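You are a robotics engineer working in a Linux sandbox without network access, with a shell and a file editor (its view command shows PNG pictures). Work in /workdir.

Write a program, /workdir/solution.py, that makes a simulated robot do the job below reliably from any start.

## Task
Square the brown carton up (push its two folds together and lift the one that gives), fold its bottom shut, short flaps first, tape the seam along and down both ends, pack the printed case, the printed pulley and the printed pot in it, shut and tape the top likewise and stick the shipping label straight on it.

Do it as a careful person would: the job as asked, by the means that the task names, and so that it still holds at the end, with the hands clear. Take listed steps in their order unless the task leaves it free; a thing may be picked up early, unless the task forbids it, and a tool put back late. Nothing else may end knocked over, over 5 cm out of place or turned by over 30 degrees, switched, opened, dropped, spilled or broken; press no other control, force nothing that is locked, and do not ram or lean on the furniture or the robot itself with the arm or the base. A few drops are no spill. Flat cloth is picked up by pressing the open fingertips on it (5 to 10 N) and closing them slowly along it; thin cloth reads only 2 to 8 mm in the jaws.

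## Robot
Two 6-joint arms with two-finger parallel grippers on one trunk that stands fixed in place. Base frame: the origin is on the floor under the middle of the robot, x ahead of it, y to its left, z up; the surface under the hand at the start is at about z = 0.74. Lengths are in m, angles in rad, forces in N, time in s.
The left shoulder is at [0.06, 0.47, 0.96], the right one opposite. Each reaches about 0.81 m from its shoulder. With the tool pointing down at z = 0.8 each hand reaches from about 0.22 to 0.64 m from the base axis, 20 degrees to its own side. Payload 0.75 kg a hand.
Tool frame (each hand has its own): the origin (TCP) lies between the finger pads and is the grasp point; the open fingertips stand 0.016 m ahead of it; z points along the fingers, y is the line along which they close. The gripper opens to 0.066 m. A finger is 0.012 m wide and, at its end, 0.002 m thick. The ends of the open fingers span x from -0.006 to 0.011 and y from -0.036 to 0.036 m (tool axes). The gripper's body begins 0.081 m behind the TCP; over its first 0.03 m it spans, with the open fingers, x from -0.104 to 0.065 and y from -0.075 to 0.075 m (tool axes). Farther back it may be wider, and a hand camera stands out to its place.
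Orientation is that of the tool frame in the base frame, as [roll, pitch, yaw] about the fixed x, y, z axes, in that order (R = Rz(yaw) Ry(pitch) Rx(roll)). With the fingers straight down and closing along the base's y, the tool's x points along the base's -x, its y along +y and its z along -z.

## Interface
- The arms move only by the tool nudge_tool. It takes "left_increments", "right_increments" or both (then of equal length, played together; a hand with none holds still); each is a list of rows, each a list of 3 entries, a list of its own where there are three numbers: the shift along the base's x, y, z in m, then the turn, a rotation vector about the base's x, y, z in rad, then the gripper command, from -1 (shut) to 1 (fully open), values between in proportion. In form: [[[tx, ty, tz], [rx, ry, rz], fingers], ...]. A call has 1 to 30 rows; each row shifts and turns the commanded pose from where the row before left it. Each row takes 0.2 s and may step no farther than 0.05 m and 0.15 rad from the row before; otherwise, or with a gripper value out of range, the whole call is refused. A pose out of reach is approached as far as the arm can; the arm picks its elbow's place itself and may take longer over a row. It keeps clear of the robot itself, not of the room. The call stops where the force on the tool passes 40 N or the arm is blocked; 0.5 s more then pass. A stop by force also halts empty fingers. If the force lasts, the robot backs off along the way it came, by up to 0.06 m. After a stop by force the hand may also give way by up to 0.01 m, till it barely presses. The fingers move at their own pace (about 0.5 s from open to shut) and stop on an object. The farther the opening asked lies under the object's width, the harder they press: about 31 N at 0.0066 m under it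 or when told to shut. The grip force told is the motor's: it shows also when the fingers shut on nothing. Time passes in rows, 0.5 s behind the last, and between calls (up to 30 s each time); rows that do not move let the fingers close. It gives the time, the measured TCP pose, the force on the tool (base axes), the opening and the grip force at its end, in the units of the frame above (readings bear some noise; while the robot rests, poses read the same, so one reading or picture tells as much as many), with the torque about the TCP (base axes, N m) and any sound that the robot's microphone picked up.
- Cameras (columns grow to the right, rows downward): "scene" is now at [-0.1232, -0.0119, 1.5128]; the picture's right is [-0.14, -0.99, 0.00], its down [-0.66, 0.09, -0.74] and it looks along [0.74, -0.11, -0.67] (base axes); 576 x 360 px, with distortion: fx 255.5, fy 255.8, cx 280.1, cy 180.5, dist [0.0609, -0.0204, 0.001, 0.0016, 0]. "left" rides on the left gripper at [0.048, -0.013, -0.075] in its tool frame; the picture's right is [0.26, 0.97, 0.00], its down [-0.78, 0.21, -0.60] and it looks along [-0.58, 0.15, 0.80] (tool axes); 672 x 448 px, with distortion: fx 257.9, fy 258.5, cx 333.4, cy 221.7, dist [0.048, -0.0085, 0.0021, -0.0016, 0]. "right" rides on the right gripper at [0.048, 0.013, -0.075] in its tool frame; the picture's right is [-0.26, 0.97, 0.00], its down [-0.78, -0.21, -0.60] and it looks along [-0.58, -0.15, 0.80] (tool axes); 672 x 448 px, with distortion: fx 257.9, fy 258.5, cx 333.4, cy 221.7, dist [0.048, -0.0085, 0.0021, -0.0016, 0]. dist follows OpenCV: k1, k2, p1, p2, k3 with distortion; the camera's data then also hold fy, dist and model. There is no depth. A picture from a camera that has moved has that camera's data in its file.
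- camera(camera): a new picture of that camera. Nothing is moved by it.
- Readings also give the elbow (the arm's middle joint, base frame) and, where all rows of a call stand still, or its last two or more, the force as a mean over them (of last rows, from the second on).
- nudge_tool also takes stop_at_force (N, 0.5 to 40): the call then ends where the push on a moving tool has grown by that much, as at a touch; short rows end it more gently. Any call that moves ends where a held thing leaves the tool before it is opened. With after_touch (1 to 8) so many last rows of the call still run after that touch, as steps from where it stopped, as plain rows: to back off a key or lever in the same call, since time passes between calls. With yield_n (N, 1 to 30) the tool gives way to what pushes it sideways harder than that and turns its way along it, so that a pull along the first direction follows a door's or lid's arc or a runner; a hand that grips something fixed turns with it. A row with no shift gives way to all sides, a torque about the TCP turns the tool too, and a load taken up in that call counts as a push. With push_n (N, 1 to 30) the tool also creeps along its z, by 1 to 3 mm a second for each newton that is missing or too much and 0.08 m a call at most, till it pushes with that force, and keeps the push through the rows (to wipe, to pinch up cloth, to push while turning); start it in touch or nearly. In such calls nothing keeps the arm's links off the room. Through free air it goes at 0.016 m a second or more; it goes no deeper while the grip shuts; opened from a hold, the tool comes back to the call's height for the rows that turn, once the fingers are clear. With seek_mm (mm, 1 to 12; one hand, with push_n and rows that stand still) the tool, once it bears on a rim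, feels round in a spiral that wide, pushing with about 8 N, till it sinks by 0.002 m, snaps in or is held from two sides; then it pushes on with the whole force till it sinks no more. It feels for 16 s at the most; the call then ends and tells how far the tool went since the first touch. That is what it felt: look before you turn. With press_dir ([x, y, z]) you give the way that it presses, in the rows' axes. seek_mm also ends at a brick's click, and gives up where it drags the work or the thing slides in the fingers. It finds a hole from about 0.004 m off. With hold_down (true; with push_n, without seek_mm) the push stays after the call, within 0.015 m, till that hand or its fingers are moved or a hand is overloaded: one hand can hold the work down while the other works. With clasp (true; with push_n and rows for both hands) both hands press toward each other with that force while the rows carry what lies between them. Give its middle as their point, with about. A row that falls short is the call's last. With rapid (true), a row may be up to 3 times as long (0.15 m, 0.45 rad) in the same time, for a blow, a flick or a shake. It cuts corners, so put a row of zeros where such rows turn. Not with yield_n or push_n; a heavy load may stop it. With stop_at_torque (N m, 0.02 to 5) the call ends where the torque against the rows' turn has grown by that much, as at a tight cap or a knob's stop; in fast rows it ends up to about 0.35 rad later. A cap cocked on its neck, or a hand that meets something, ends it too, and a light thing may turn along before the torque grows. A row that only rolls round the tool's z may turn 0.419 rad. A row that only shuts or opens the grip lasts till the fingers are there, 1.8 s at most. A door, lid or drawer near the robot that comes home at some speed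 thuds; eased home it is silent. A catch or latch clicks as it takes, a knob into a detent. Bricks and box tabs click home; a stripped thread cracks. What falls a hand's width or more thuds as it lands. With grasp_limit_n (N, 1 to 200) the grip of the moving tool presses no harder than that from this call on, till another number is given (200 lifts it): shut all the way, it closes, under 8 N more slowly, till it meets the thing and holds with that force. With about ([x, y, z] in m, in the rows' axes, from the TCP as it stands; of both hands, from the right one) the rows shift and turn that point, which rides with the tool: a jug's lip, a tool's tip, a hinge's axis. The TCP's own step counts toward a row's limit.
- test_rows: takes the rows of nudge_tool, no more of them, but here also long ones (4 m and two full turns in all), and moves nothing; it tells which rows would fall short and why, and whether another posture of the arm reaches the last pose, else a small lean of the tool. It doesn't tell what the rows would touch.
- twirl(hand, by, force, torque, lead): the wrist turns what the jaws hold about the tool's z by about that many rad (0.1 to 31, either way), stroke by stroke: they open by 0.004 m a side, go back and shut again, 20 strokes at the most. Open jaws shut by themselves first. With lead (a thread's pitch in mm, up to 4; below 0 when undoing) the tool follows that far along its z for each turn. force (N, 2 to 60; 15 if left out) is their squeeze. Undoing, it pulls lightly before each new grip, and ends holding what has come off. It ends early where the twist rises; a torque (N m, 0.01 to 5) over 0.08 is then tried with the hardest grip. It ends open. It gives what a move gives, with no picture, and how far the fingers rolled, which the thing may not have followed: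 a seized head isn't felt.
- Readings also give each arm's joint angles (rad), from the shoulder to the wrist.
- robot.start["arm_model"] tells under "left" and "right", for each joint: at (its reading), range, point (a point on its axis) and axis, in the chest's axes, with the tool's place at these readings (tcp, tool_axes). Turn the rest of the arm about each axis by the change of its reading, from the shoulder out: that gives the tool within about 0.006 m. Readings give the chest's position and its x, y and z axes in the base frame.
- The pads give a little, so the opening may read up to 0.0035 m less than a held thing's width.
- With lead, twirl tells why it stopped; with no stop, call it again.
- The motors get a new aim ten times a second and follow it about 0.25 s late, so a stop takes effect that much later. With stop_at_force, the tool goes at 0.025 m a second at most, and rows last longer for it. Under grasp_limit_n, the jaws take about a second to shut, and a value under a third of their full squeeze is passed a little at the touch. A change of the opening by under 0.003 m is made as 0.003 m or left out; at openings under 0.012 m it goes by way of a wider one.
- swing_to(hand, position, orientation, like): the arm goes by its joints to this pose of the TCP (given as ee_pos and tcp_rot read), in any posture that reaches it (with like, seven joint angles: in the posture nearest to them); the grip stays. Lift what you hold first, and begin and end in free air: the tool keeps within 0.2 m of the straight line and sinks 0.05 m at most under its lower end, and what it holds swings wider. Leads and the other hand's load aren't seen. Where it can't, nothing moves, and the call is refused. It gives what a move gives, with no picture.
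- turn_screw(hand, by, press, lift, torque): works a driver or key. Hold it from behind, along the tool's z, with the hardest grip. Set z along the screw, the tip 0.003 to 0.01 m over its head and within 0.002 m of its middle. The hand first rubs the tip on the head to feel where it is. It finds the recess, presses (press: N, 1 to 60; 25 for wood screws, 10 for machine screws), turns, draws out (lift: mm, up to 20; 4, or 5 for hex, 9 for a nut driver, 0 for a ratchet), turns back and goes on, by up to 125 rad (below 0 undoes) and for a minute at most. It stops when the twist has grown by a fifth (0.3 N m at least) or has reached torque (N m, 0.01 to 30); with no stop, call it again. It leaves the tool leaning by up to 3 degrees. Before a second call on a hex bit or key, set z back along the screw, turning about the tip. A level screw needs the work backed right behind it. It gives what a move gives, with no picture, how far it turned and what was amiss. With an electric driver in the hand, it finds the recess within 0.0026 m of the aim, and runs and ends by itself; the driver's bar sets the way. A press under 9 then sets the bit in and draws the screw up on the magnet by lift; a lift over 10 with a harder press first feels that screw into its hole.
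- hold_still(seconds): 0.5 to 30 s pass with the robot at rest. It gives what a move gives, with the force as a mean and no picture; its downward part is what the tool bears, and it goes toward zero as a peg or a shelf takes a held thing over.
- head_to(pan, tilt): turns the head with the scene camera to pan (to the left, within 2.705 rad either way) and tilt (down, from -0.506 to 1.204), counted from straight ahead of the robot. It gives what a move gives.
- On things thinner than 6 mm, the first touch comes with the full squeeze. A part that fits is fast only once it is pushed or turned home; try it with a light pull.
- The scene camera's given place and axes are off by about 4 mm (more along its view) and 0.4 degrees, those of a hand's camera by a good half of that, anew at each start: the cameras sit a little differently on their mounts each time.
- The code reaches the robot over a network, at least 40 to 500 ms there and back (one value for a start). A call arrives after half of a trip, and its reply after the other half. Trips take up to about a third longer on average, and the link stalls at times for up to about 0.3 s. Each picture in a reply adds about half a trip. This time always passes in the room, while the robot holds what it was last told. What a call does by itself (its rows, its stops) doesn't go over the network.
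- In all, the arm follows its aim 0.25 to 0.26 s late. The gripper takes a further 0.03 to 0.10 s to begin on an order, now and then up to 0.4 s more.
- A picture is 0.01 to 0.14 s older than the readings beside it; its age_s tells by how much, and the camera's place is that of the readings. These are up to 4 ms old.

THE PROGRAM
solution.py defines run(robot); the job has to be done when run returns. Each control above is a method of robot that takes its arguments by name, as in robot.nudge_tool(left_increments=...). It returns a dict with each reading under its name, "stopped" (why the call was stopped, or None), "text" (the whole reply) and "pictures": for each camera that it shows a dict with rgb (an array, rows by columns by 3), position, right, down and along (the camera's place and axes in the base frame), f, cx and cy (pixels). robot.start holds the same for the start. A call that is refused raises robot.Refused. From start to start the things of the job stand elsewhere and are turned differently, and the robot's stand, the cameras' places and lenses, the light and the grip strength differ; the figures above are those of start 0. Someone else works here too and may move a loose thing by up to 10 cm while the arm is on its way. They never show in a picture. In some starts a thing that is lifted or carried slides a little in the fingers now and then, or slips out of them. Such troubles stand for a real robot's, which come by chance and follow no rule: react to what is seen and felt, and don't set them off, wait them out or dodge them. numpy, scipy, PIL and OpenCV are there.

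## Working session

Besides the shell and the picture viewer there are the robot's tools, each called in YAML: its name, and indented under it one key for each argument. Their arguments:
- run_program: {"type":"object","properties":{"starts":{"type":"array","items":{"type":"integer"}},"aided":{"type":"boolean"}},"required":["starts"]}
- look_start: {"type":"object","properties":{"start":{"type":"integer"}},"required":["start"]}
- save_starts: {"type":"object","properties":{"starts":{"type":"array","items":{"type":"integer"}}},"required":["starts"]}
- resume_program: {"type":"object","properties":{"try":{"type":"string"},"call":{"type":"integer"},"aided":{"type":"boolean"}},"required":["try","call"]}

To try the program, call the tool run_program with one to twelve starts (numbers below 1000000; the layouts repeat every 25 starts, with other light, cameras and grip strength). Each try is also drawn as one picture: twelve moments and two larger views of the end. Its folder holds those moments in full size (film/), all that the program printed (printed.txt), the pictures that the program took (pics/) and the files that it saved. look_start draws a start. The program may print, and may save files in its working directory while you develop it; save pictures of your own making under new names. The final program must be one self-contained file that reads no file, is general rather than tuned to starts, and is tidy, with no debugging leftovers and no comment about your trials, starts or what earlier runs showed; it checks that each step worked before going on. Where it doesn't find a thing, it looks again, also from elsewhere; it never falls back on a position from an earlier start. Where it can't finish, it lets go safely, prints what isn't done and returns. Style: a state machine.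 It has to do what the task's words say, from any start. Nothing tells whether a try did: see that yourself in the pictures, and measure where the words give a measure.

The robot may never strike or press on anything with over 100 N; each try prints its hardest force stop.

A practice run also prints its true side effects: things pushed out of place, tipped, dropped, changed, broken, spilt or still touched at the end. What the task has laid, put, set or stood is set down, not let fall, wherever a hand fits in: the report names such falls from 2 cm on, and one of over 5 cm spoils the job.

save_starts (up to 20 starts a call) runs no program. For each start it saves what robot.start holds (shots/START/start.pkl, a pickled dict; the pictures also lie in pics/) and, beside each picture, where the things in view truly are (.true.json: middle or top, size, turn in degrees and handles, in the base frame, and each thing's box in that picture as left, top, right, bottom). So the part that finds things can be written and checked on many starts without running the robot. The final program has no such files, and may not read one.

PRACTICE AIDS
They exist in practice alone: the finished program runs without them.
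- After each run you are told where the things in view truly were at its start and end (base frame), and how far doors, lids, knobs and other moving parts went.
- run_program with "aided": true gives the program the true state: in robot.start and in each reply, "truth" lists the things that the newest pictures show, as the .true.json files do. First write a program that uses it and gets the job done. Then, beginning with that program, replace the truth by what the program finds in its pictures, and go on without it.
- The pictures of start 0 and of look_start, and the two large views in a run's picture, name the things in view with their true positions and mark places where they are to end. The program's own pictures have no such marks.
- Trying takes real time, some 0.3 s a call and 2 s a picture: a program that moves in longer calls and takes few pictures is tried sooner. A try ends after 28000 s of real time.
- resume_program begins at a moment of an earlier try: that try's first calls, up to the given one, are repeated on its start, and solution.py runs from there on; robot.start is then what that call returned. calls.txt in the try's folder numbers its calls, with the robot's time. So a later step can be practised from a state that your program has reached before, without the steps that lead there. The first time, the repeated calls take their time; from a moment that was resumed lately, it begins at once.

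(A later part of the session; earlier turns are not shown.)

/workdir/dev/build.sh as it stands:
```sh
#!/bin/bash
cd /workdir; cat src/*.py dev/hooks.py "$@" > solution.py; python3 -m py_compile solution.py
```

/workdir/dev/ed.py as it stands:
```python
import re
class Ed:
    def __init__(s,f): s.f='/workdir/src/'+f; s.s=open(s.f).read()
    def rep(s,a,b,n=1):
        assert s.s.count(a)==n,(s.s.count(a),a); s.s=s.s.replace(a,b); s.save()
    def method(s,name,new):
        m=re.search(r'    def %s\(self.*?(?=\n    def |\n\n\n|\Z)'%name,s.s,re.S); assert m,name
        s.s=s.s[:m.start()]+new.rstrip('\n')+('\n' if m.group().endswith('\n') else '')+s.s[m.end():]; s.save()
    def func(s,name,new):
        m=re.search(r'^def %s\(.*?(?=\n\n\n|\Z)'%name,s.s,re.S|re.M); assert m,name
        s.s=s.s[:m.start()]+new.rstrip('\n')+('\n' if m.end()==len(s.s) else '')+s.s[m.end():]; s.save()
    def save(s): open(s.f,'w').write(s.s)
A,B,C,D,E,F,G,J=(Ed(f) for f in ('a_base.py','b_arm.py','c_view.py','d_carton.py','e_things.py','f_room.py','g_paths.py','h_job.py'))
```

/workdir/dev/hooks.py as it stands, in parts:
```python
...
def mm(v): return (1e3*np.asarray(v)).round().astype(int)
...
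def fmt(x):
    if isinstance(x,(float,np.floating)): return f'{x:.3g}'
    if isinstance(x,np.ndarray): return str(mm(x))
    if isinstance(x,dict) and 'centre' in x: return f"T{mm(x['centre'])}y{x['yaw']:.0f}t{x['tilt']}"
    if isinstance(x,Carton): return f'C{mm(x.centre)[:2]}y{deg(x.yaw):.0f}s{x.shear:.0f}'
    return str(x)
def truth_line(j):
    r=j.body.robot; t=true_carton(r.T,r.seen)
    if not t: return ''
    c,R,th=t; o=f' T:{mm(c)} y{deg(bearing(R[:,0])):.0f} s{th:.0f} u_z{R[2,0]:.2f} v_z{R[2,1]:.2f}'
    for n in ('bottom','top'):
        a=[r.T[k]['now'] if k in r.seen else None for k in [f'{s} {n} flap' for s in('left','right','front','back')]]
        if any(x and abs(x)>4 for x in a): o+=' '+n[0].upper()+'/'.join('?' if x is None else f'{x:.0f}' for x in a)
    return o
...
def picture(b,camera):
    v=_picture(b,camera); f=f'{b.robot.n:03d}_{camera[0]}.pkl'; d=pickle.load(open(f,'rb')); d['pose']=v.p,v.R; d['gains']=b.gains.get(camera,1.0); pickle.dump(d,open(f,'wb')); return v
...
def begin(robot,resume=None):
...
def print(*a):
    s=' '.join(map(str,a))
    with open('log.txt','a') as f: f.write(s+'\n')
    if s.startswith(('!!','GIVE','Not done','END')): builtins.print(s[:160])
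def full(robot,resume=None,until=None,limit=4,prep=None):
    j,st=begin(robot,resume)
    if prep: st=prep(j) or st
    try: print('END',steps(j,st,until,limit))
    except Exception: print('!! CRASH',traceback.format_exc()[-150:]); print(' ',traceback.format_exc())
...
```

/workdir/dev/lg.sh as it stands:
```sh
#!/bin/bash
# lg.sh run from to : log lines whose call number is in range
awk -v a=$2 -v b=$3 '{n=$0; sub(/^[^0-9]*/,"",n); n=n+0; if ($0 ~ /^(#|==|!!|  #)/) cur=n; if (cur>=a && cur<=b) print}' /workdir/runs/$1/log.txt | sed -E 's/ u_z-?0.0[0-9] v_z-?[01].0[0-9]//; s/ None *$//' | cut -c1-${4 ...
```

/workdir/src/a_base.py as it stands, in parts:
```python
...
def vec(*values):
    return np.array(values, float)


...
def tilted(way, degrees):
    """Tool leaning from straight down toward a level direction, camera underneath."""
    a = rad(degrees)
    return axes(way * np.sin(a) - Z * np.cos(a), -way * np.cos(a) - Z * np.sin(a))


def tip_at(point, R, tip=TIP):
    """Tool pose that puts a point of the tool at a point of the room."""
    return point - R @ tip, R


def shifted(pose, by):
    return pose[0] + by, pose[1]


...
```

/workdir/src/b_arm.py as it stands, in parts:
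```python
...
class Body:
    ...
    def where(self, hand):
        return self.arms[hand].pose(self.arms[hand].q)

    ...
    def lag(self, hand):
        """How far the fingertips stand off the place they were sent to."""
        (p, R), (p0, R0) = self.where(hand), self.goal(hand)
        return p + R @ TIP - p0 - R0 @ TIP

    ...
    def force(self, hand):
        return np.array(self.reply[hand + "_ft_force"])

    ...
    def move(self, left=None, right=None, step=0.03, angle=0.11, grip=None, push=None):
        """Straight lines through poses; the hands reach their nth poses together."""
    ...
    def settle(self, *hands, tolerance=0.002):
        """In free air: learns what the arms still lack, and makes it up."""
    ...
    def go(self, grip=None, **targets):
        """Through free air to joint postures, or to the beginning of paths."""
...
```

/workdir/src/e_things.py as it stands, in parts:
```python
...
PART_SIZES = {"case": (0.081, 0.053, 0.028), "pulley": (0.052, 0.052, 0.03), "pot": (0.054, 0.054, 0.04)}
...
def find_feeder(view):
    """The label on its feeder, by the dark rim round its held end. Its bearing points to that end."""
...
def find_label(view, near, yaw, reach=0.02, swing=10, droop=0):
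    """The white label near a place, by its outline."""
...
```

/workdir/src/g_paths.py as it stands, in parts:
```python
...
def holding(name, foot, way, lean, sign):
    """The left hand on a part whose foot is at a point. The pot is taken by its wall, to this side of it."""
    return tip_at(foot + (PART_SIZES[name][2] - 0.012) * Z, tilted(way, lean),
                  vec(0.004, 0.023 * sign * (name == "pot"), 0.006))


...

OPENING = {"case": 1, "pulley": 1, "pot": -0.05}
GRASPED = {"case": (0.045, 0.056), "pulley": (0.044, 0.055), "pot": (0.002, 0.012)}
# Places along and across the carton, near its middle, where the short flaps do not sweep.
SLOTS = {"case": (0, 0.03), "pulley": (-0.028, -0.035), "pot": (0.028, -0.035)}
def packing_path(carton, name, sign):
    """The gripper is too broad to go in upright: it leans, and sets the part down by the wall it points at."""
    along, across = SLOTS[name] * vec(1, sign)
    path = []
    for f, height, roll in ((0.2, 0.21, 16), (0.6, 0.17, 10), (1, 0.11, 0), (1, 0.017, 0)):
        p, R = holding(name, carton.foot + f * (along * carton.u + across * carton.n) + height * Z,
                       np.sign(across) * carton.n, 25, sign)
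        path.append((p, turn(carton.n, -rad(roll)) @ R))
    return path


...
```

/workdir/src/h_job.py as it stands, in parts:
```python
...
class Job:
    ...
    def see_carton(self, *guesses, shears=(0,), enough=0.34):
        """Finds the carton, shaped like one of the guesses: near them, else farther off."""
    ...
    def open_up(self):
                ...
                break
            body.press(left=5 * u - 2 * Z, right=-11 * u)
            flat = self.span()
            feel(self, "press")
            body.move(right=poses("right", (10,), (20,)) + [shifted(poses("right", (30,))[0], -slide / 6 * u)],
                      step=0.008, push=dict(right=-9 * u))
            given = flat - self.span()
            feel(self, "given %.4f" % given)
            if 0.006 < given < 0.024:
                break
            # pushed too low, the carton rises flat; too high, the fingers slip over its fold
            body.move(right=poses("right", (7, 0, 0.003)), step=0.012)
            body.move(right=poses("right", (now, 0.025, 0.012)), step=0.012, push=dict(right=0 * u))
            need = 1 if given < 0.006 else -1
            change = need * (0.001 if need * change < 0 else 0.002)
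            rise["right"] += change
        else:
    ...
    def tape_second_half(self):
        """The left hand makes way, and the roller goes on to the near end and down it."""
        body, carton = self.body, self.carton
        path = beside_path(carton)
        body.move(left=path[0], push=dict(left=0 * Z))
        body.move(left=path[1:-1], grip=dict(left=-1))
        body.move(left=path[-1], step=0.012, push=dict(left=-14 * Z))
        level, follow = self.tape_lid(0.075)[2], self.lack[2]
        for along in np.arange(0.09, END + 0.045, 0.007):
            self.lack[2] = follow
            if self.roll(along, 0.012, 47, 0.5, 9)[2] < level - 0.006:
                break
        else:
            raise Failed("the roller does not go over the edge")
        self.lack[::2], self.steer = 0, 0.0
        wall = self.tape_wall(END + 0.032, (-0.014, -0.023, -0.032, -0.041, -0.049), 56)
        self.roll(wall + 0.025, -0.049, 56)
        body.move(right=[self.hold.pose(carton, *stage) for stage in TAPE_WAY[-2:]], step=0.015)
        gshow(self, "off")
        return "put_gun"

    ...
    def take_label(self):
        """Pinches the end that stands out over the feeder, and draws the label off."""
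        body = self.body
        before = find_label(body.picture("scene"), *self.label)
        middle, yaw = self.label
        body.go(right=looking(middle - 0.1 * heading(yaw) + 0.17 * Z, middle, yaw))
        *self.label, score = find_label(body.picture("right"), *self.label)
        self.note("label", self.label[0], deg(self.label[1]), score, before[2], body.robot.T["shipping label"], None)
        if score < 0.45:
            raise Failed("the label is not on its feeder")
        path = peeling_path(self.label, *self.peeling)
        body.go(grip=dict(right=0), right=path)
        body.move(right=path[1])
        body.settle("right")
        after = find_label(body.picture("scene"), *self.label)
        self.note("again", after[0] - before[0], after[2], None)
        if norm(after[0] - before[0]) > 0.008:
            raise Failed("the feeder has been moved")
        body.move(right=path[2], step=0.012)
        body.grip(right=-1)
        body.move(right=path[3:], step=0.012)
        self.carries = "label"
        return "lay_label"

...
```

```bash
cd /workdir && grep -h -A1 -E "^#[0-9]+ 0.0[45][0-9]* \[" runs/117_start18/log.txt runs/117_start22/log.txt runs/109*/log.txt | cut -c1-150 | head -40; dev/lg.sh 117_start22 284 330 180; sed -n 1,50p src/e_things.py
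```

```text
#488 0.0513 [ 5  0 10]  T:[370  73 793] y155 s87 u_z0.00 v_z1.00 B90/90/90/90
== #490 t=746 check_part
--
#510 0.0508 [-1 -3  7]  T:[370  73 793] y155 s87 u_z-0.00 v_z1.00 B90/90/90/90
== #512 t=783 check_part
--
#292 0.0493 [ 3 -1  9]  T:[351  48 793] y157 s87 u_z0.00 v_z1.00 B91/91/90/90
== #294 t=480 check_part
--
#329 0.0505 [ 0 -3  7]  T:[350  48 793] y157 s87 u_z-0.00 v_z1.00 B91/91/90/90
== #331 t=537 check_part
--
#297 0.0528 [3 3 8]  T:[341  14 793] y151 s88 u_z0.00 v_z1.00 B91/91/90/90
== #299 t=533 check_part
--
#319 0.0504 [-1 -1  4]  T:[341  15 793] y151 s88 u_z-0.00 v_z1.00 B91/91/90/90
== #321 t=576 check_part
--
#330 0.0492 [ 3 -1  9]  T:[394  26 793] y150 s87 u_z0.00 v_z1.00 B92/93/90/90
== #332 t=614 check_part
--
#356 0.0503 [ 2 -7  9]  T:[393  26 793] y150 s87 u_z-0.00 v_z1.00 B92/93/90/90
== #358 t=664 check_part
#284 width 0.0493
== #286 t=459 put_part
#287 see C[355  48]y-24s87 0.551  T:[350  49 792] y157 s87 B?/91/?/90
#291 check [ 1 -1  0] -0.211 0.493  T:[350  48 792] y157 s87 B?/91/90/90
#292 0.0493 [ 3 -1  9]  T:[351  48 793] y157 s87 B91/91/90/90
== #294 t=480 check_part
#296 case 41.5 T[361  75 758]y69t0  T:[351  48 792] y157 s87 B91/?/90/90
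#298 see C[358  49]y-24s87 0.544 
== #298 t=488 seek_part
== #299 t=488 pick_part
#302 pulley [-7 -6  0] 117 (array([0.982, 0.191, 0.   ]), 25) [0.451, 0.328, 0.764] -146
#304 pulley [-35  47   0] 143 (array([0.982, 0.191, 0.   ]), 25) [0.416, 0.376, 0.764] -142
!! FAILED 304 pick_part the pulley is not under the hand
== #304 t=494 recover
== #311 t=505 take_stock
#312 feeder [ 632 -276  815] 1.49
#313 see C[358  48]y-25s88 0.542 
== #313 t=505 place_open
#313 goal C[358  48]y-25s88 1 
== #313 t=505 seek_part
== #314 t=505 pick_part
#317 pulley [-7 -8  0] 119 (array([0.96 , 0.281, 0.   ]), 25) [0.416, 0.376, 0.764] -142
#319 pulley [-1  0  0] 116 (array([0.96 , 0.281, 0.   ]), 25) [0.416, 0.376, 0.764] -142
#321 width 0.0505
== #323 t=521 put_part
#324 see C[359  48]y-24s88 0.534  T:[350  48 792] y157 s87 B?/91/?/90
#328 check [-4 -1  0] 1.11 0.496  T:[350  48 792] y157 s87 B?/91/90/90
#329 0.0505 [ 0 -3  7]  T:[350  48 793] y157 s87 B91/91/90/90


# ---------------------------------------------------------------- the other things

HUES = {"gun": (0, 7, 125), "pulley": (68, 20, 80), "case": (107, 10, 110), "pot": (131, 12, 90)}
PART_SIZES = {"case": (0.081, 0.053, 0.028), "pulley": (0.052, 0.052, 0.03), "pot": (0.054, 0.054, 0.04)}
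PART_GIRTH = {"case": (0.001, 0.027), "pulley": (0.001, 0.019), "pot": (0.012, 0.036)}    # heights of full width
PART_FOOT = TABLE + 0.009
LABEL_SIZE, FEEDER_TOP = (0.114, 0.076), TABLE + 0.075
# The tape gun's axes: x toward its nose, z along its roll.
HUB, HANDLE, ROLLER = vec(0.035, 0.008, 0), vec(-0.094, -0.016, 0), vec(0.141, -0.05, 0)


def coloured(view, name):
    hue, spread, saturation = HUES[name]
    return ((np.abs(wrap(view.hsv[..., 0] - float(hue), 180)) <= spread)
            & (view.hsv[..., 1] > saturation) & (view.hsv[..., 2] > 25))


def patches(view, mask, height, least, most):
    """Patches of a mask over the table whose area (m2) is within bounds, the largest first.

    Each comes as its pixels, laid on the level plane at this height.
    """
    count, labels, stats, _ = cv2.connectedComponentsWithStats(mask.astype(np.uint8))
    found = []
    for k in np.flatnonzero(stats[:, 4] > 15)[1:]:
        pixels = np.argwhere(labels == k)[:, ::-1]
        points = view.on_plane(pixels, height * Z)
        middle = points.mean(0)
        depth = (middle - view.p) @ view.R[:, 2]
        area = len(pixels) * depth ** 3 / view.focal.prod() / norm(middle - view.p)
        if 0.15 < middle[0] < 0.8 and abs(middle[1]) < 0.68 and least < area < most:
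            found.append((area, points))
    return [points for _, points in sorted(found, key=lambda f: -f[0])]


def find_part(view, name, foot=PART_FOOT):
    """Middle of the foot of a part that stands at this height, and the bearing of its longer side; or None."""
    mask = cv2.morphologyEx(coloured(view, name).astype(np.float32), cv2.MORPH_CLOSE, np.ones((3, 3)))
    low, high = foot + vec(*PART_GIRTH[name])
    for blob in patches(view, mask > 0, (low + high) / 2, 0.001, 0.008):
        points = grid(blob.mean(0) * LEVEL, X, Y, (0.13, 0.13), 0.001)
        plan = points[np.minimum(view.sample(points + low * Z, mask), view.sample(points + high * Z, mask)) > 0.5]
        if len(plan) > 600:
            return plan.mean(0) + foot * Z, bearing(np.linalg.eigh(np.cov(plan.T))[1][:, -1])
    return None


def find_gun(view):
```

```bash
cd /workdir && python3 - <<'E'
exec(open('/workdir/dev/ed.py').read())
J.rep('''        before = find_label(body.picture("scene"), *self.label)
''','''        before = find_feeder(body.picture("scene"))
''')
J.rep('''        after = find_label(body.picture("scene"), *self.label)
''','''        after = find_feeder(body.picture("scene"))
''')
J.rep("if 0.006 < given < 0.024:","if 0.006 < given < 0.02:")
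J.rep('''        self.lack[::2], self.steer = 0, 0.0
''','''        self.lack[::2], self.steer = 0, 0.0
        self.hold.roller = self.hold.roller - 0.005 * carton.n @ body.where("right")[1]     # it will twist to the right
''')
E
cat > /tmp/x.py <<'E'
def run(robot):
    j,st=begin(robot,('117_start22',286)); b=j.body; name='case'
    path = packing_path(j.see_carton(), name, j.slot_side)
    b.go(left=path); b.settle('left'); b.move(left=path[1:3],step=0.015)
    for dz in (0.04,0.025,0.015,0.008,0,-0.008,-0.016):
        b.move(left=shifted(path[-1],dz*Z),step=0.015); b.picture('left'); b.picture('scene'); T=b.robot.T
        print('END',dz,mm(b.lag('left')),b.force('left'),fmt(T['printed case']),truth_line(j),[ (k,T[k]['now']) for k in T if 'top flap' in k])
E
dev/build.sh /tmp/x.py
```

```text
(no output)
```

resume_program:
  try: "runs/117_start22"
  call: 286
  aided: true

```text
start 22: the program ran to its end; ended at 488 s after 26 calls; force stops 0; side effects: pc case is still touched; carton back top is still touched; picture: runs/120_start22/film.png
truly, at the start (base frame, m): brown carton middle [0.471, -0.026, 0.742], turned -113.0 degrees; printed case middle [0.397, 0.406, 0.763], turned -140.0 degrees; brown carton inside top [0.43, -0.009, 0.818], turned -113.0 degrees; printed pulley middle [0.451, 0.328, 0.764], turned -146.0 degrees; printed pot middle [0.504, 0.25, 0.769], turned -146.0 degrees; shipping label middle [0.619, -0.264, 0.815], turned -89.0 degrees; brown carton back bottom flap middle [0.331, -0.13, 0.751], turned to 0.0 degrees (shut 90.0, open 0.0); brown carton front bottom flap middle [0.389, 0.008, 0.742], turned to 0.0 degrees (shut 90.0, open 0.0); brown carton back wall middle [0.413, -0.165, 0.751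], turned to 178.0 degrees (shut 90.0, open 0.0); brown carton left bottom flap middle [0.407, 0.039, 0.748], turned to 0.0 degrees (shut 90.0, open 0.0); brown carton left wall middle [0.485, 0.006, 0.748], turned to 2.0 degrees (shut 90.0, open 0.0); parts board middle [0.451, 0.328, 0.744], turned -146.0 degrees; brown carton back top flap middle [0.495, -0.199, 0.751], turned to 0.0 degrees (shut 90.0, open 0.0); brown carton front top flap middle [0.553, -0.061, 0.742], turned to 0.0 degrees (shut 90.0, open 0.0); brown carton left top flap middle [0.563, -0.027, 0.748], turned to 0.0 degrees (shut 90.0, open 0.0); label feeder middle [0.645, -0.264, 0.777], turned -89.0 degrees
truly, at the end (base frame, m): brown carton middle [0.324, -0.024, 0.792], turned 157.0 degrees; printed case middle [0.364, 0.072, 0.782], turned 69.0 degrees; brown carton inside top [0.354, 0.047, 0.748], turned 157.0 degrees; printed pot middle [0.504, 0.25, 0.769], turned -146.0 degrees; shipping label middle [0.619, -0.264, 0.815], turned -89.0 degrees; brown carton back wall middle [0.378, 0.12, 0.792], turned to 92.6 degrees (shut 90.0, open 0.0); brown carton back bottom flap middle [0.363, 0.085, 0.742], turned to 90.1 degrees (shut 90.0, open 0.0); brown carton front bottom flap middle [0.339, 0.011, 0.742], turned to 90.0 degrees (shut 90.0, open 0.0); brown carton left bottom flap middle [0.418, 0.018, 0.745], turned to 89.8 degrees (shut 90.0, open 0.0); brown carton right bottom flap middle [0.283, 0.078, 0.745], turned to 89.8 degrees (shut 90.0, open 0.0); brown carton back top flap middle [0.377, 0.118, 0.881], turned to 3.3 degrees (shut 90.0, open 0.0); brown carton left wall middle [0.454, 0.005, 0.792], turned to 87.4 degrees (shut 90.0, open 0.0); brown carton right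 wall middle [0.248, 0.091, 0.792], turned to 87.4 degrees (shut 90.0, open 0.0); brown carton front top flap middle [0.324, -0.024, 0.881], turned to 0.5 degrees (shut 90.0, open 0.0); brown carton left top flap middle [0.454, 0.005, 0.877], turned to -0.0 degrees (shut 90.0, open 0.0); brown carton right top flap middle [0.247, 0.091, 0.877], turned to -0.4 degrees (shut 90.0, open 0.0)
truly, parts that move: brown carton back bottom flap turns from 90 (shut) to 0 (open) degrees: 0 at the start, -10.2 to 90.4 on the way, 90.1 at the end; brown carton front bottom flap turns from 90 (shut) to 0 (open) degrees: 0 at the start, -10.5 to 90.4 on the way, 90 at the end; brown carton back wall turns from 90 (shut) to 0 (open) degrees: 178 at the start, 45 to 178 on the way, 92.6 at the end; brown carton left bottom flap turns from 90 (shut) to 0 (open) degrees: 0 at the start, 0 to 172 on the way, 89.8 at the end; brown carton left wall turns from 90 (shut) to 0 (open) degrees: 2 at the start, 2 to 135 on the way, 87.4 at the end; brown carton back top flap turns from 90 (shut) to 0 (open) degrees: 0 at the start, 0 to 3.9 on the way, 3.3 at the end; brown carton front top flap turns from 90 (shut) to 0 (open) degrees: 0 at the start, -1 to 3.5 on the way, 0.5 at the end; brown carton left top flap turns from 90 (shut) to 0 (open) degrees: 0 at the start, 0 to 0 on the way, -0 at the end
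END 0.04 [0 0 0] [ 1.2 -1.4  2.7] T[359  76 812]y68t0  T:[350  48 792] y157 s87 u_z0.00 v_z1.00 B91/91/90/90 [('back top flap', 1.3), ('front top flap', 0.5), (
END 0.025 [1 0 1] [ 2.3 -3.4  2.8] T[359  76 797]y68t0  T:[350  48 792] y157 s87 u_z0.00 v_z1.00 B91/91/90/90 [('back top flap', 1.3), ('front top flap', 0.5), 
END 0.015 [1 1 1] [ 1.9 -4.   2.8] T[359  76 788]y68t0  T:[350  48 792] y157 s87 u_z0.00 v_z1.00 B91/91/90/90 [('back top flap', 1.3), ('front top flap', 0.5), 
END 0.008 [1 1 2] [-1.3 -0.2  5.4] T[360  76 782]y68t0  T:[350  48 792] y157 s87 u_z0.00 v_z1.00 B91/91/90/90 [('back top flap', 1.3), ('front top flap', 0.5), 
END 0 [ 3  1 10] [-4.6  4.5 12.8] T[361  76 782]y68t1  T:[350  48 792] y157 s87 u_z0.00 v_z1.00 B91/91/90/90 [('back top flap', 1.3), ('front top flap', 0.5), (
END -0.008 [ 6  1 18] [-7.7  8.2 22.1] T[363  75 782]y68t2  T:[351  48 792] y157 s87 u_z0.00 v_z1.00 B90/90/90/90 [('back top flap', 1.6), ('front top flap', 0.
END -0.016 [ 6 -2 26] [-11.4  13.7  26.6] T[364  72 782]y69t2  T:[351  48 793] y157 s87 u_z0.00 v_z1.00 B90/90/90/90 [('back top flap', 3.3), ('front top flap',
```

```bash
cd /workdir && ls runs/120_start22/*.png | tail -4; python3 - <<'E'
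from PIL import Image
a=Image.open('/workdir/runs/120_start22/306_s.png').crop((130,100,350,300)).resize((770,700),Image.BICUBIC); b=Image.open('/workdir/runs/120_start22/305_l.png')
m=Image.new('RGB',(1442,700)); m.paste(a,(0,0)); m.paste(b,(770,0)); m.save('/tmp/m.png')
E
cat src/d_carton.py | sed -n 1,75p; cat src/f_room.py
```

```text
runs/120_start22/309_s.png
runs/120_start22/311_l.png
runs/120_start22/312_s.png
runs/120_start22/film.png


# ---------------------------------------------------------------- the carton

class Carton:
    """Where the carton is and how it is folded.

    Its axes: u along its length, v from bottom to top, w from the front wall to the back wall.
    `shear` is the angle between the walls; `flaps` holds how far the short and the long flaps
    are folded in, at the bottom and at the top.
    """
    LENGTH, WIDTH, BOARD = 0.22, 0.15, 0.0035       # inside, and the board's thickness
    SHORT_HINGE, LONG_HINGE, FLAP = 0.0465, 0.0505, 0.0755

    def __init__(self, place, yaw, up, shear=90, flaps=((0, 0), (0, 0))):
        """up: 0 lying on its front wall, -1 bottom up, 1 top up."""
        self.yaw, self.up, self.shear, self.flaps = yaw, up, shear, flaps
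        self.u = heading(yaw)
        self.n = np.cross(Z, self.u)
        self.v = up * Z if up else self.n
        self.w = np.cross(self.u, self.v)
        self.R = np.column_stack([self.u, self.v, self.w])
        self.rise = self.u * np.cos(rad(shear)) + self.w * np.sin(rad(shear))       # along the short walls
        if not up:
            height = self.WIDTH / 2 * np.sin(rad(shear)) + self.BOARD
        else:
            height = self.LONG_HINGE + (self.BOARD if flaps[up < 0][1] > 45 else self.FLAP)
        self.centre = vec(place[0], place[1], TABLE + height)
        self.foot = vec(place[0], place[1], TABLE)
        self.lid = self.centre + (self.LONG_HINGE + self.BOARD) * Z
        self.top = self.lid[2] + self.FLAP * np.cos(rad(min(flaps[up > 0])))
        self.track = np.column_stack([-self.u, self.n, Z])      # the tape's axes: ahead, across and up

    def but(self, **changes):
        return Carton(**{**dict(place=self.centre, yaw=self.yaw, up=self.up, shear=self.shear,
                                flaps=self.flaps), **changes})

    def folded(self, short, long):
        """The same carton with the flaps of its upper end folded so far."""
        flaps = list(self.flaps)
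        flaps[self.up > 0] = short, long
        return self.but(flaps=tuple(flaps))

    def panels(self):
        """Outer faces of walls and flaps, each as a corner, two sides and whether it is a flap."""
        corner = self.centre - self.LENGTH / 2 * self.u - self.WIDTH / 2 * self.rise
        panels = []
        for k, side in enumerate((self.LENGTH * self.u, self.WIDTH * self.rise,
                                  -self.LENGTH * self.u, -self.WIDTH * self.rise)):
            along = unit(side)
            out = np.cross(self.v, along)
            hinge = (self.LONG_HINGE, self.SHORT_HINGE)[k % 2]
            panels.append((corner + self.BOARD * out - hinge * self.v, side, 2 * hinge * self.v, False))
            for end, angles in zip((-self.v, self.v), self.flaps):
                a = rad(angles[1 - k % 2])
                face = out * np.cos(a) + end * np.sin(a)
                panels.append((corner + hinge * end + self.BOARD * face + 0.003 * along, side - 0.006 * along,
                               self.FLAP * (end * np.cos(a) - out * np.sin(a)), True))
            corner = corner + side
        return panels

    def edges(self, spacing=0.012):
        """Points on the edges that show in pictures, and the edges' directions."""
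        points, directions = [], []
        for corner, a, b, flap in self.panels():
            lines = [(corner, b), (corner + a, b)]
            if flap:
                lines.append((corner + b, a))
                if abs(unit(b) @ self.v) < 0.8:
                    lines.append((corner, a))
            for start, side in lines:
                count = int(norm(side) / spacing)
                points.append(start + np.outer((np.arange(count) + 0.5) / count, side))
                directions.append(np.tile(unit(side), (count, 1)))
        return np.vstack(points), np.vstack(directions)


# ---------------------------------------------------------------- room to move

def corners(xs, ys, zs):
    return np.array(list(itertools.product(xs, ys, zs)), float)


# Points on the open gripper, in the tool's axes: fingers, rail, camera, motor and wrist.
GRIPPER = np.vstack([corners([0.004], [-0.034, 0.034], [0.016]),
                     corners([-0.009, 0.02], [-0.045, 0.045], [-0.022]),
                     corners([-0.022, 0.022], [-0.075, 0, 0.075], [-0.081, -0.125]),
                     corners([0.065], [-0.025, 0.025], [-0.067, -0.09]),
                     corners([-0.104], [-0.024, 0.024], [-0.105, -0.14]),
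                     corners([-0.035, 0.035], [-0.035, 0.035], [-0.17, -0.23])])


class Room:
    """The things to keep clear of, as upright boxes."""

    def __init__(self):
        self.boxes = {}
        self.front = 0.0            # x of the table's front edge
        self.put("trunk", vec(-0.025, 0, 0), 0, (0.4, 1.2), 0.833)

    def put(self, name, middle, yaw, size, top):
        self.boxes[name] = vec(*middle[:2], 0), about_z(yaw), vec(size[0] / 2, size[1] / 2, top)

    def beside(self, carton):
        """This room with the standing carton in it."""
        room = Room()
        room.boxes = dict(self.boxes)
        room.put("carton", carton.centre, carton.yaw, (0.227, 0.157), carton.top)
        return room

    def covers(self, name, point):
        middle, R, half = self.boxes[name]
        return (np.abs((point - middle) @ R) < half)[:2].all()

    def clearance(self, points, shifts=np.zeros(3), but=()):
        """Least distance of the points from the boxes (up to 5 cm), for each shift of the points."""
        least = np.full(shifts.shape[:-1], 0.05)
        for name, (middle, R, half) in self.boxes.items():
            low = points[points[:, 2] < half[2] + 0.05]
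            if name not in but and len(low):
                out = np.abs((low - middle) @ R + (shifts @ R)[..., None, :]) - half
                least = np.minimum(least, np.maximum(np.maximum(out[..., 0], out[..., 1]), out[..., 2]).min(-1))
        return least


def gripper_points(poses):
    return np.vstack([p + GRIPPER @ R.T for p, R in poses])
```

View /tmp/m.png

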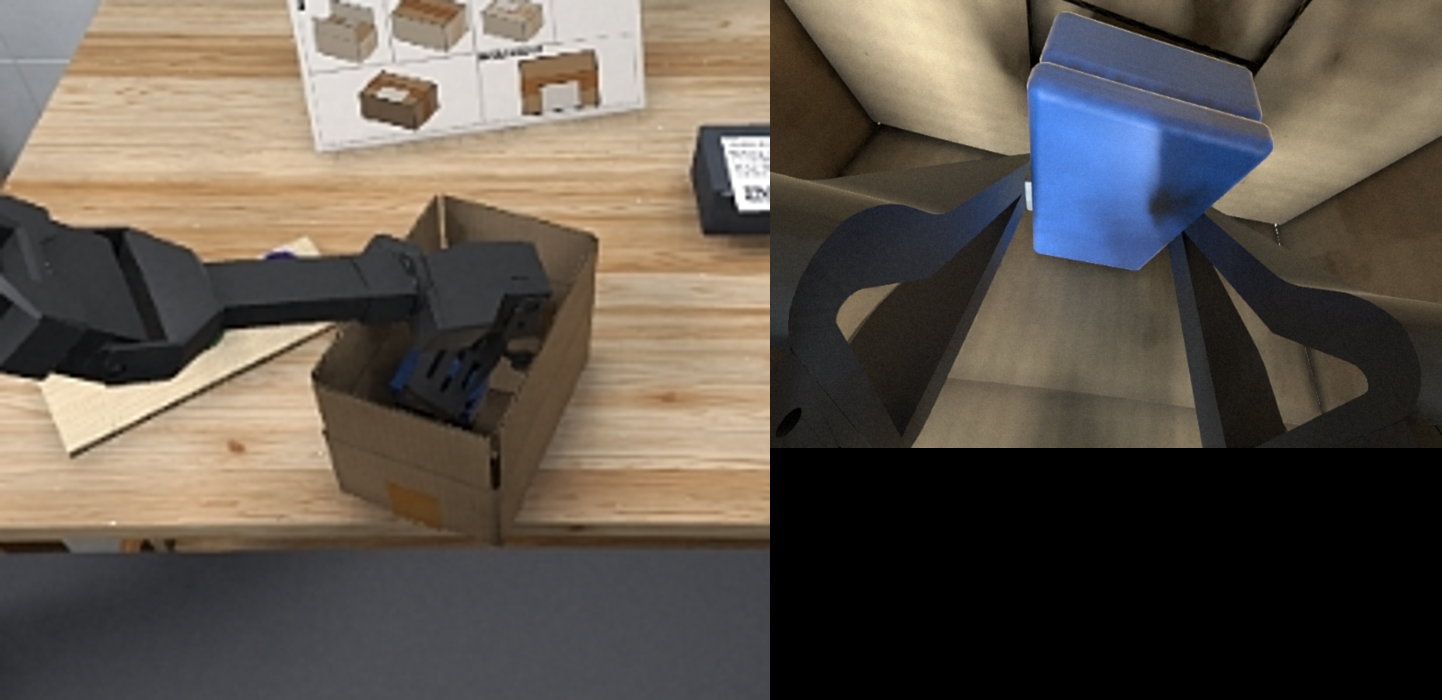

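```bash
cd /workdir && cat > /tmp/x.py <<'E'
def run(robot):
    j,st=begin(robot,('117_start22',286)); b=j.body; name='case'; K=j.see_carton()
    path = packing_path(K, name, j.slot_side)
    b.go(left=path); b.settle('left'); b.move(left=path[1:3],step=0.015)
    for lean,across in ((25,0.022),(30,0.03),(34,0.03),(30,0.024)):
        o=''
        for h in (0.06,0.02,0.01,0.002):
            b.move(left=holding(name,K.foot+across*K.n+h*Z,K.n,lean,1),step=0.015); 
            if h<0.05: b.picture('left'); T=b.robot.T; o+=f" {mm(b.lag('left'))}{fmt(T['printed case'])}"
        print('END',lean,across,o.replace('  ',' '))
        b.move(left=holding(name,K.foot+across*K.n+0.06*Z,K.n,lean,1),step=0.015)
E
dev/build.sh /tmp/x.py
```

```text
(no output)
```

resume_program:
  try: "runs/117_start22"
  call: 286
  aided: true

```text
start 22: the program ran to its end; ended at 503 s after 37 calls; force stops 0; side effects: pc case is still touched; picture: runs/121_start22/film.png
truly, at the start (base frame, m): brown carton middle [0.471, -0.026, 0.742], turned -113.0 degrees; printed case middle [0.397, 0.406, 0.763], turned -140.0 degrees; brown carton inside top [0.43, -0.009, 0.818], turned -113.0 degrees; printed pulley middle [0.451, 0.328, 0.764], turned -146.0 degrees; printed pot middle [0.504, 0.25, 0.769], turned -146.0 degrees; shipping label middle [0.619, -0.264, 0.815], turned -89.0 degrees; brown carton back bottom flap middle [0.331, -0.13, 0.751], turned to 0.0 degrees (shut 90.0, open 0.0); brown carton front bottom flap middle [0.389, 0.008, 0.742], turned to 0.0 degrees (shut 90.0, open 0.0); brown carton back wall middle [0.413, -0.165, 0.751], turned to 178.0 degrees (shut 90.0, open 0.0); brown carton left bottom flap middle [0.407, 0.039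, 0.748], turned to 0.0 degrees (shut 90.0, open 0.0); brown carton left wall middle [0.485, 0.006, 0.748], turned to 2.0 degrees (shut 90.0, open 0.0); parts board middle [0.451, 0.328, 0.744], turned -146.0 degrees; brown carton back top flap middle [0.495, -0.199, 0.751], turned to 0.0 degrees (shut 90.0, open 0.0); brown carton front top flap middle [0.553, -0.061, 0.742], turned to 0.0 degrees (shut 90.0, open 0.0); brown carton left top flap middle [0.563, -0.027, 0.748], turned to 0.0 degrees (shut 90.0, open 0.0); label feeder middle [0.645, -0.264, 0.777], turned -89.0 degrees
truly, at the end (base frame, m): brown carton middle [0.319, -0.035, 0.792], turned 158.0 degrees; printed case middle [0.355, 0.07, 0.813], turned 68.0 degrees; brown carton inside top [0.348, 0.036, 0.748], turned 158.0 degrees; printed pot middle [0.504, 0.25, 0.769], turned -146.0 degrees; shipping label middle [0.619, -0.264, 0.815], turned -89.0 degrees; brown carton back wall middle [0.371, 0.11, 0.792], turned to 92.6 degrees (shut 90.0, open 0.0); brown carton back top flap middle [0.371, 0.11, 0.881], turned to 0.5 degrees (shut 90.0, open 0.0); brown carton back bottom flap middle [0.356, 0.075, 0.742], turned to 90.0 degrees (shut 90.0, open 0.0); brown carton front bottom flap middle [0.334, 0.001, 0.742], turned to 90.0 degrees (shut 90.0, open 0.0); brown carton right bottom flap middle [0.277, 0.067, 0.745], turned to 89.7 degrees (shut 90.0, open 0.0); brown carton left bottom flap middle [0.413, 0.009, 0.745], turned to 89.7 degrees (shut 90.0, open 0.0); brown carton right wall middle [0.241, 0.08, 0.792], turned to 87.4 degrees (shut 90.0, open 0.0); brown carton left wall middle [0.449, -0.004, 0.792], turned to 87.4 degrees (shut 90.0, open 0.0); brown carton right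 top flap middle [0.241, 0.079, 0.877], turned to -0.4 degrees (shut 90.0, open 0.0); brown carton front top flap middle [0.319, -0.036, 0.881], turned to -1.4 degrees (shut 90.0, open 0.0); brown carton left top flap middle [0.449, -0.004, 0.877], turned to -0.0 degrees (shut 90.0, open 0.0)
truly, parts that move: brown carton back bottom flap turns from 90 (shut) to 0 (open) degrees: 0 at the start, 0 to 90.1 on the way, 90 at the end; brown carton front bottom flap turns from 90 (shut) to 0 (open) degrees: 0 at the start, 0 to 90 on the way, 90 at the end; brown carton back wall turns from 90 (shut) to 0 (open) degrees: 178 at the start, 92.6 to 178 on the way, 92.6 at the end; brown carton left bottom flap turns from 90 (shut) to 0 (open) degrees: 0 at the start, 0 to 91.2 on the way, 89.7 at the end; brown carton left wall turns from 90 (shut) to 0 (open) degrees: 2 at the start, 2 to 87.4 on the way, 87.4 at the end; brown carton back top flap turns from 90 (shut) to 0 (open) degrees: 0 at the start, -0.8 to 5.1 on the way, 0.5 at the end; brown carton front top flap turns from 90 (shut) to 0 (open) degrees: 0 at the start, -6 to 0.5 on the way, -1.4 at the end; brown carton left top flap turns from 90 (shut) to 0 (open) degrees: 0 at the start, 0 to 0 on the way, -0 at the end
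END 25 0.022  [ 1 -1 7]T[355 66 782]y68t1 [ 4 -3 17]T[357 65 782]y68t2 [ 5 -3 25]T[358 64 782]y68t2
END 30 0.03  [ 0 -1 4]T[357 74 778]y68t5 [ 2 -1 13]T[359 73 778]y68t5 [ 4 -5 21]T[361 70 778]y68t5
END 34 0.03  [ 0 -3 8]T[358 73 782]y68t8 [ 2 -3 11]T[359 73 776]y68t8 [ 6 -5 18]T[363 70 774]y69t9
END 30 0.024  [ 1 -1 3]T[356 69 778]y68t4 [ 4 -2 13]T[358 68 778]y68t5 [ 5 -4 21]T[361 65 778]y69t5
```

```bash
cd /workdir && python3 - <<'E'
exec(open('/workdir/dev/ed.py').read())
G.rep('''    return tip_at(foot + (PART_SIZES[name][2] - 0.012) * Z, tilted(way, lean),
                  vec(0.004, 0.023 * sign * (name == "pot"), 0.006))''','''    return tip_at(foot + GRASP_HEIGHT[name] * Z, tilted(way, lean), vec(0.004, 0.023 * sign * (name == "pot"), 0.006))''')
G.rep('''OPENING = {"case": 1, "pulley": 1, "pot": -0.05}
''','''OPENING = {"case": 1, "pulley": 1, "pot": -0.05}
GRASP_HEIGHT = {"case": 0.021, "pulley": 0.018, "pot": 0.028}
''')
G.rep("(1, 0.017, 0)):","(1, 0.015, 0)):")
G.rep("np.sign(across) * carton.n, 25, sign)","np.sign(across) * carton.n, 28, sign)")
E
cat > /tmp/x.py <<'E'
def run(robot): full(robot,limit=4)
E
dev/build.sh /tmp/x.py; (OMP_NUM_THREADS=1 python3 dev/plans.py 0 1 2 3 4 5 6 7 8 9 10 11 12 13 14 15 16 17 18 19 20 21 22 23 24 > /tmp/plans.txt 2>&1 &)
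```

```text
(no output)
```

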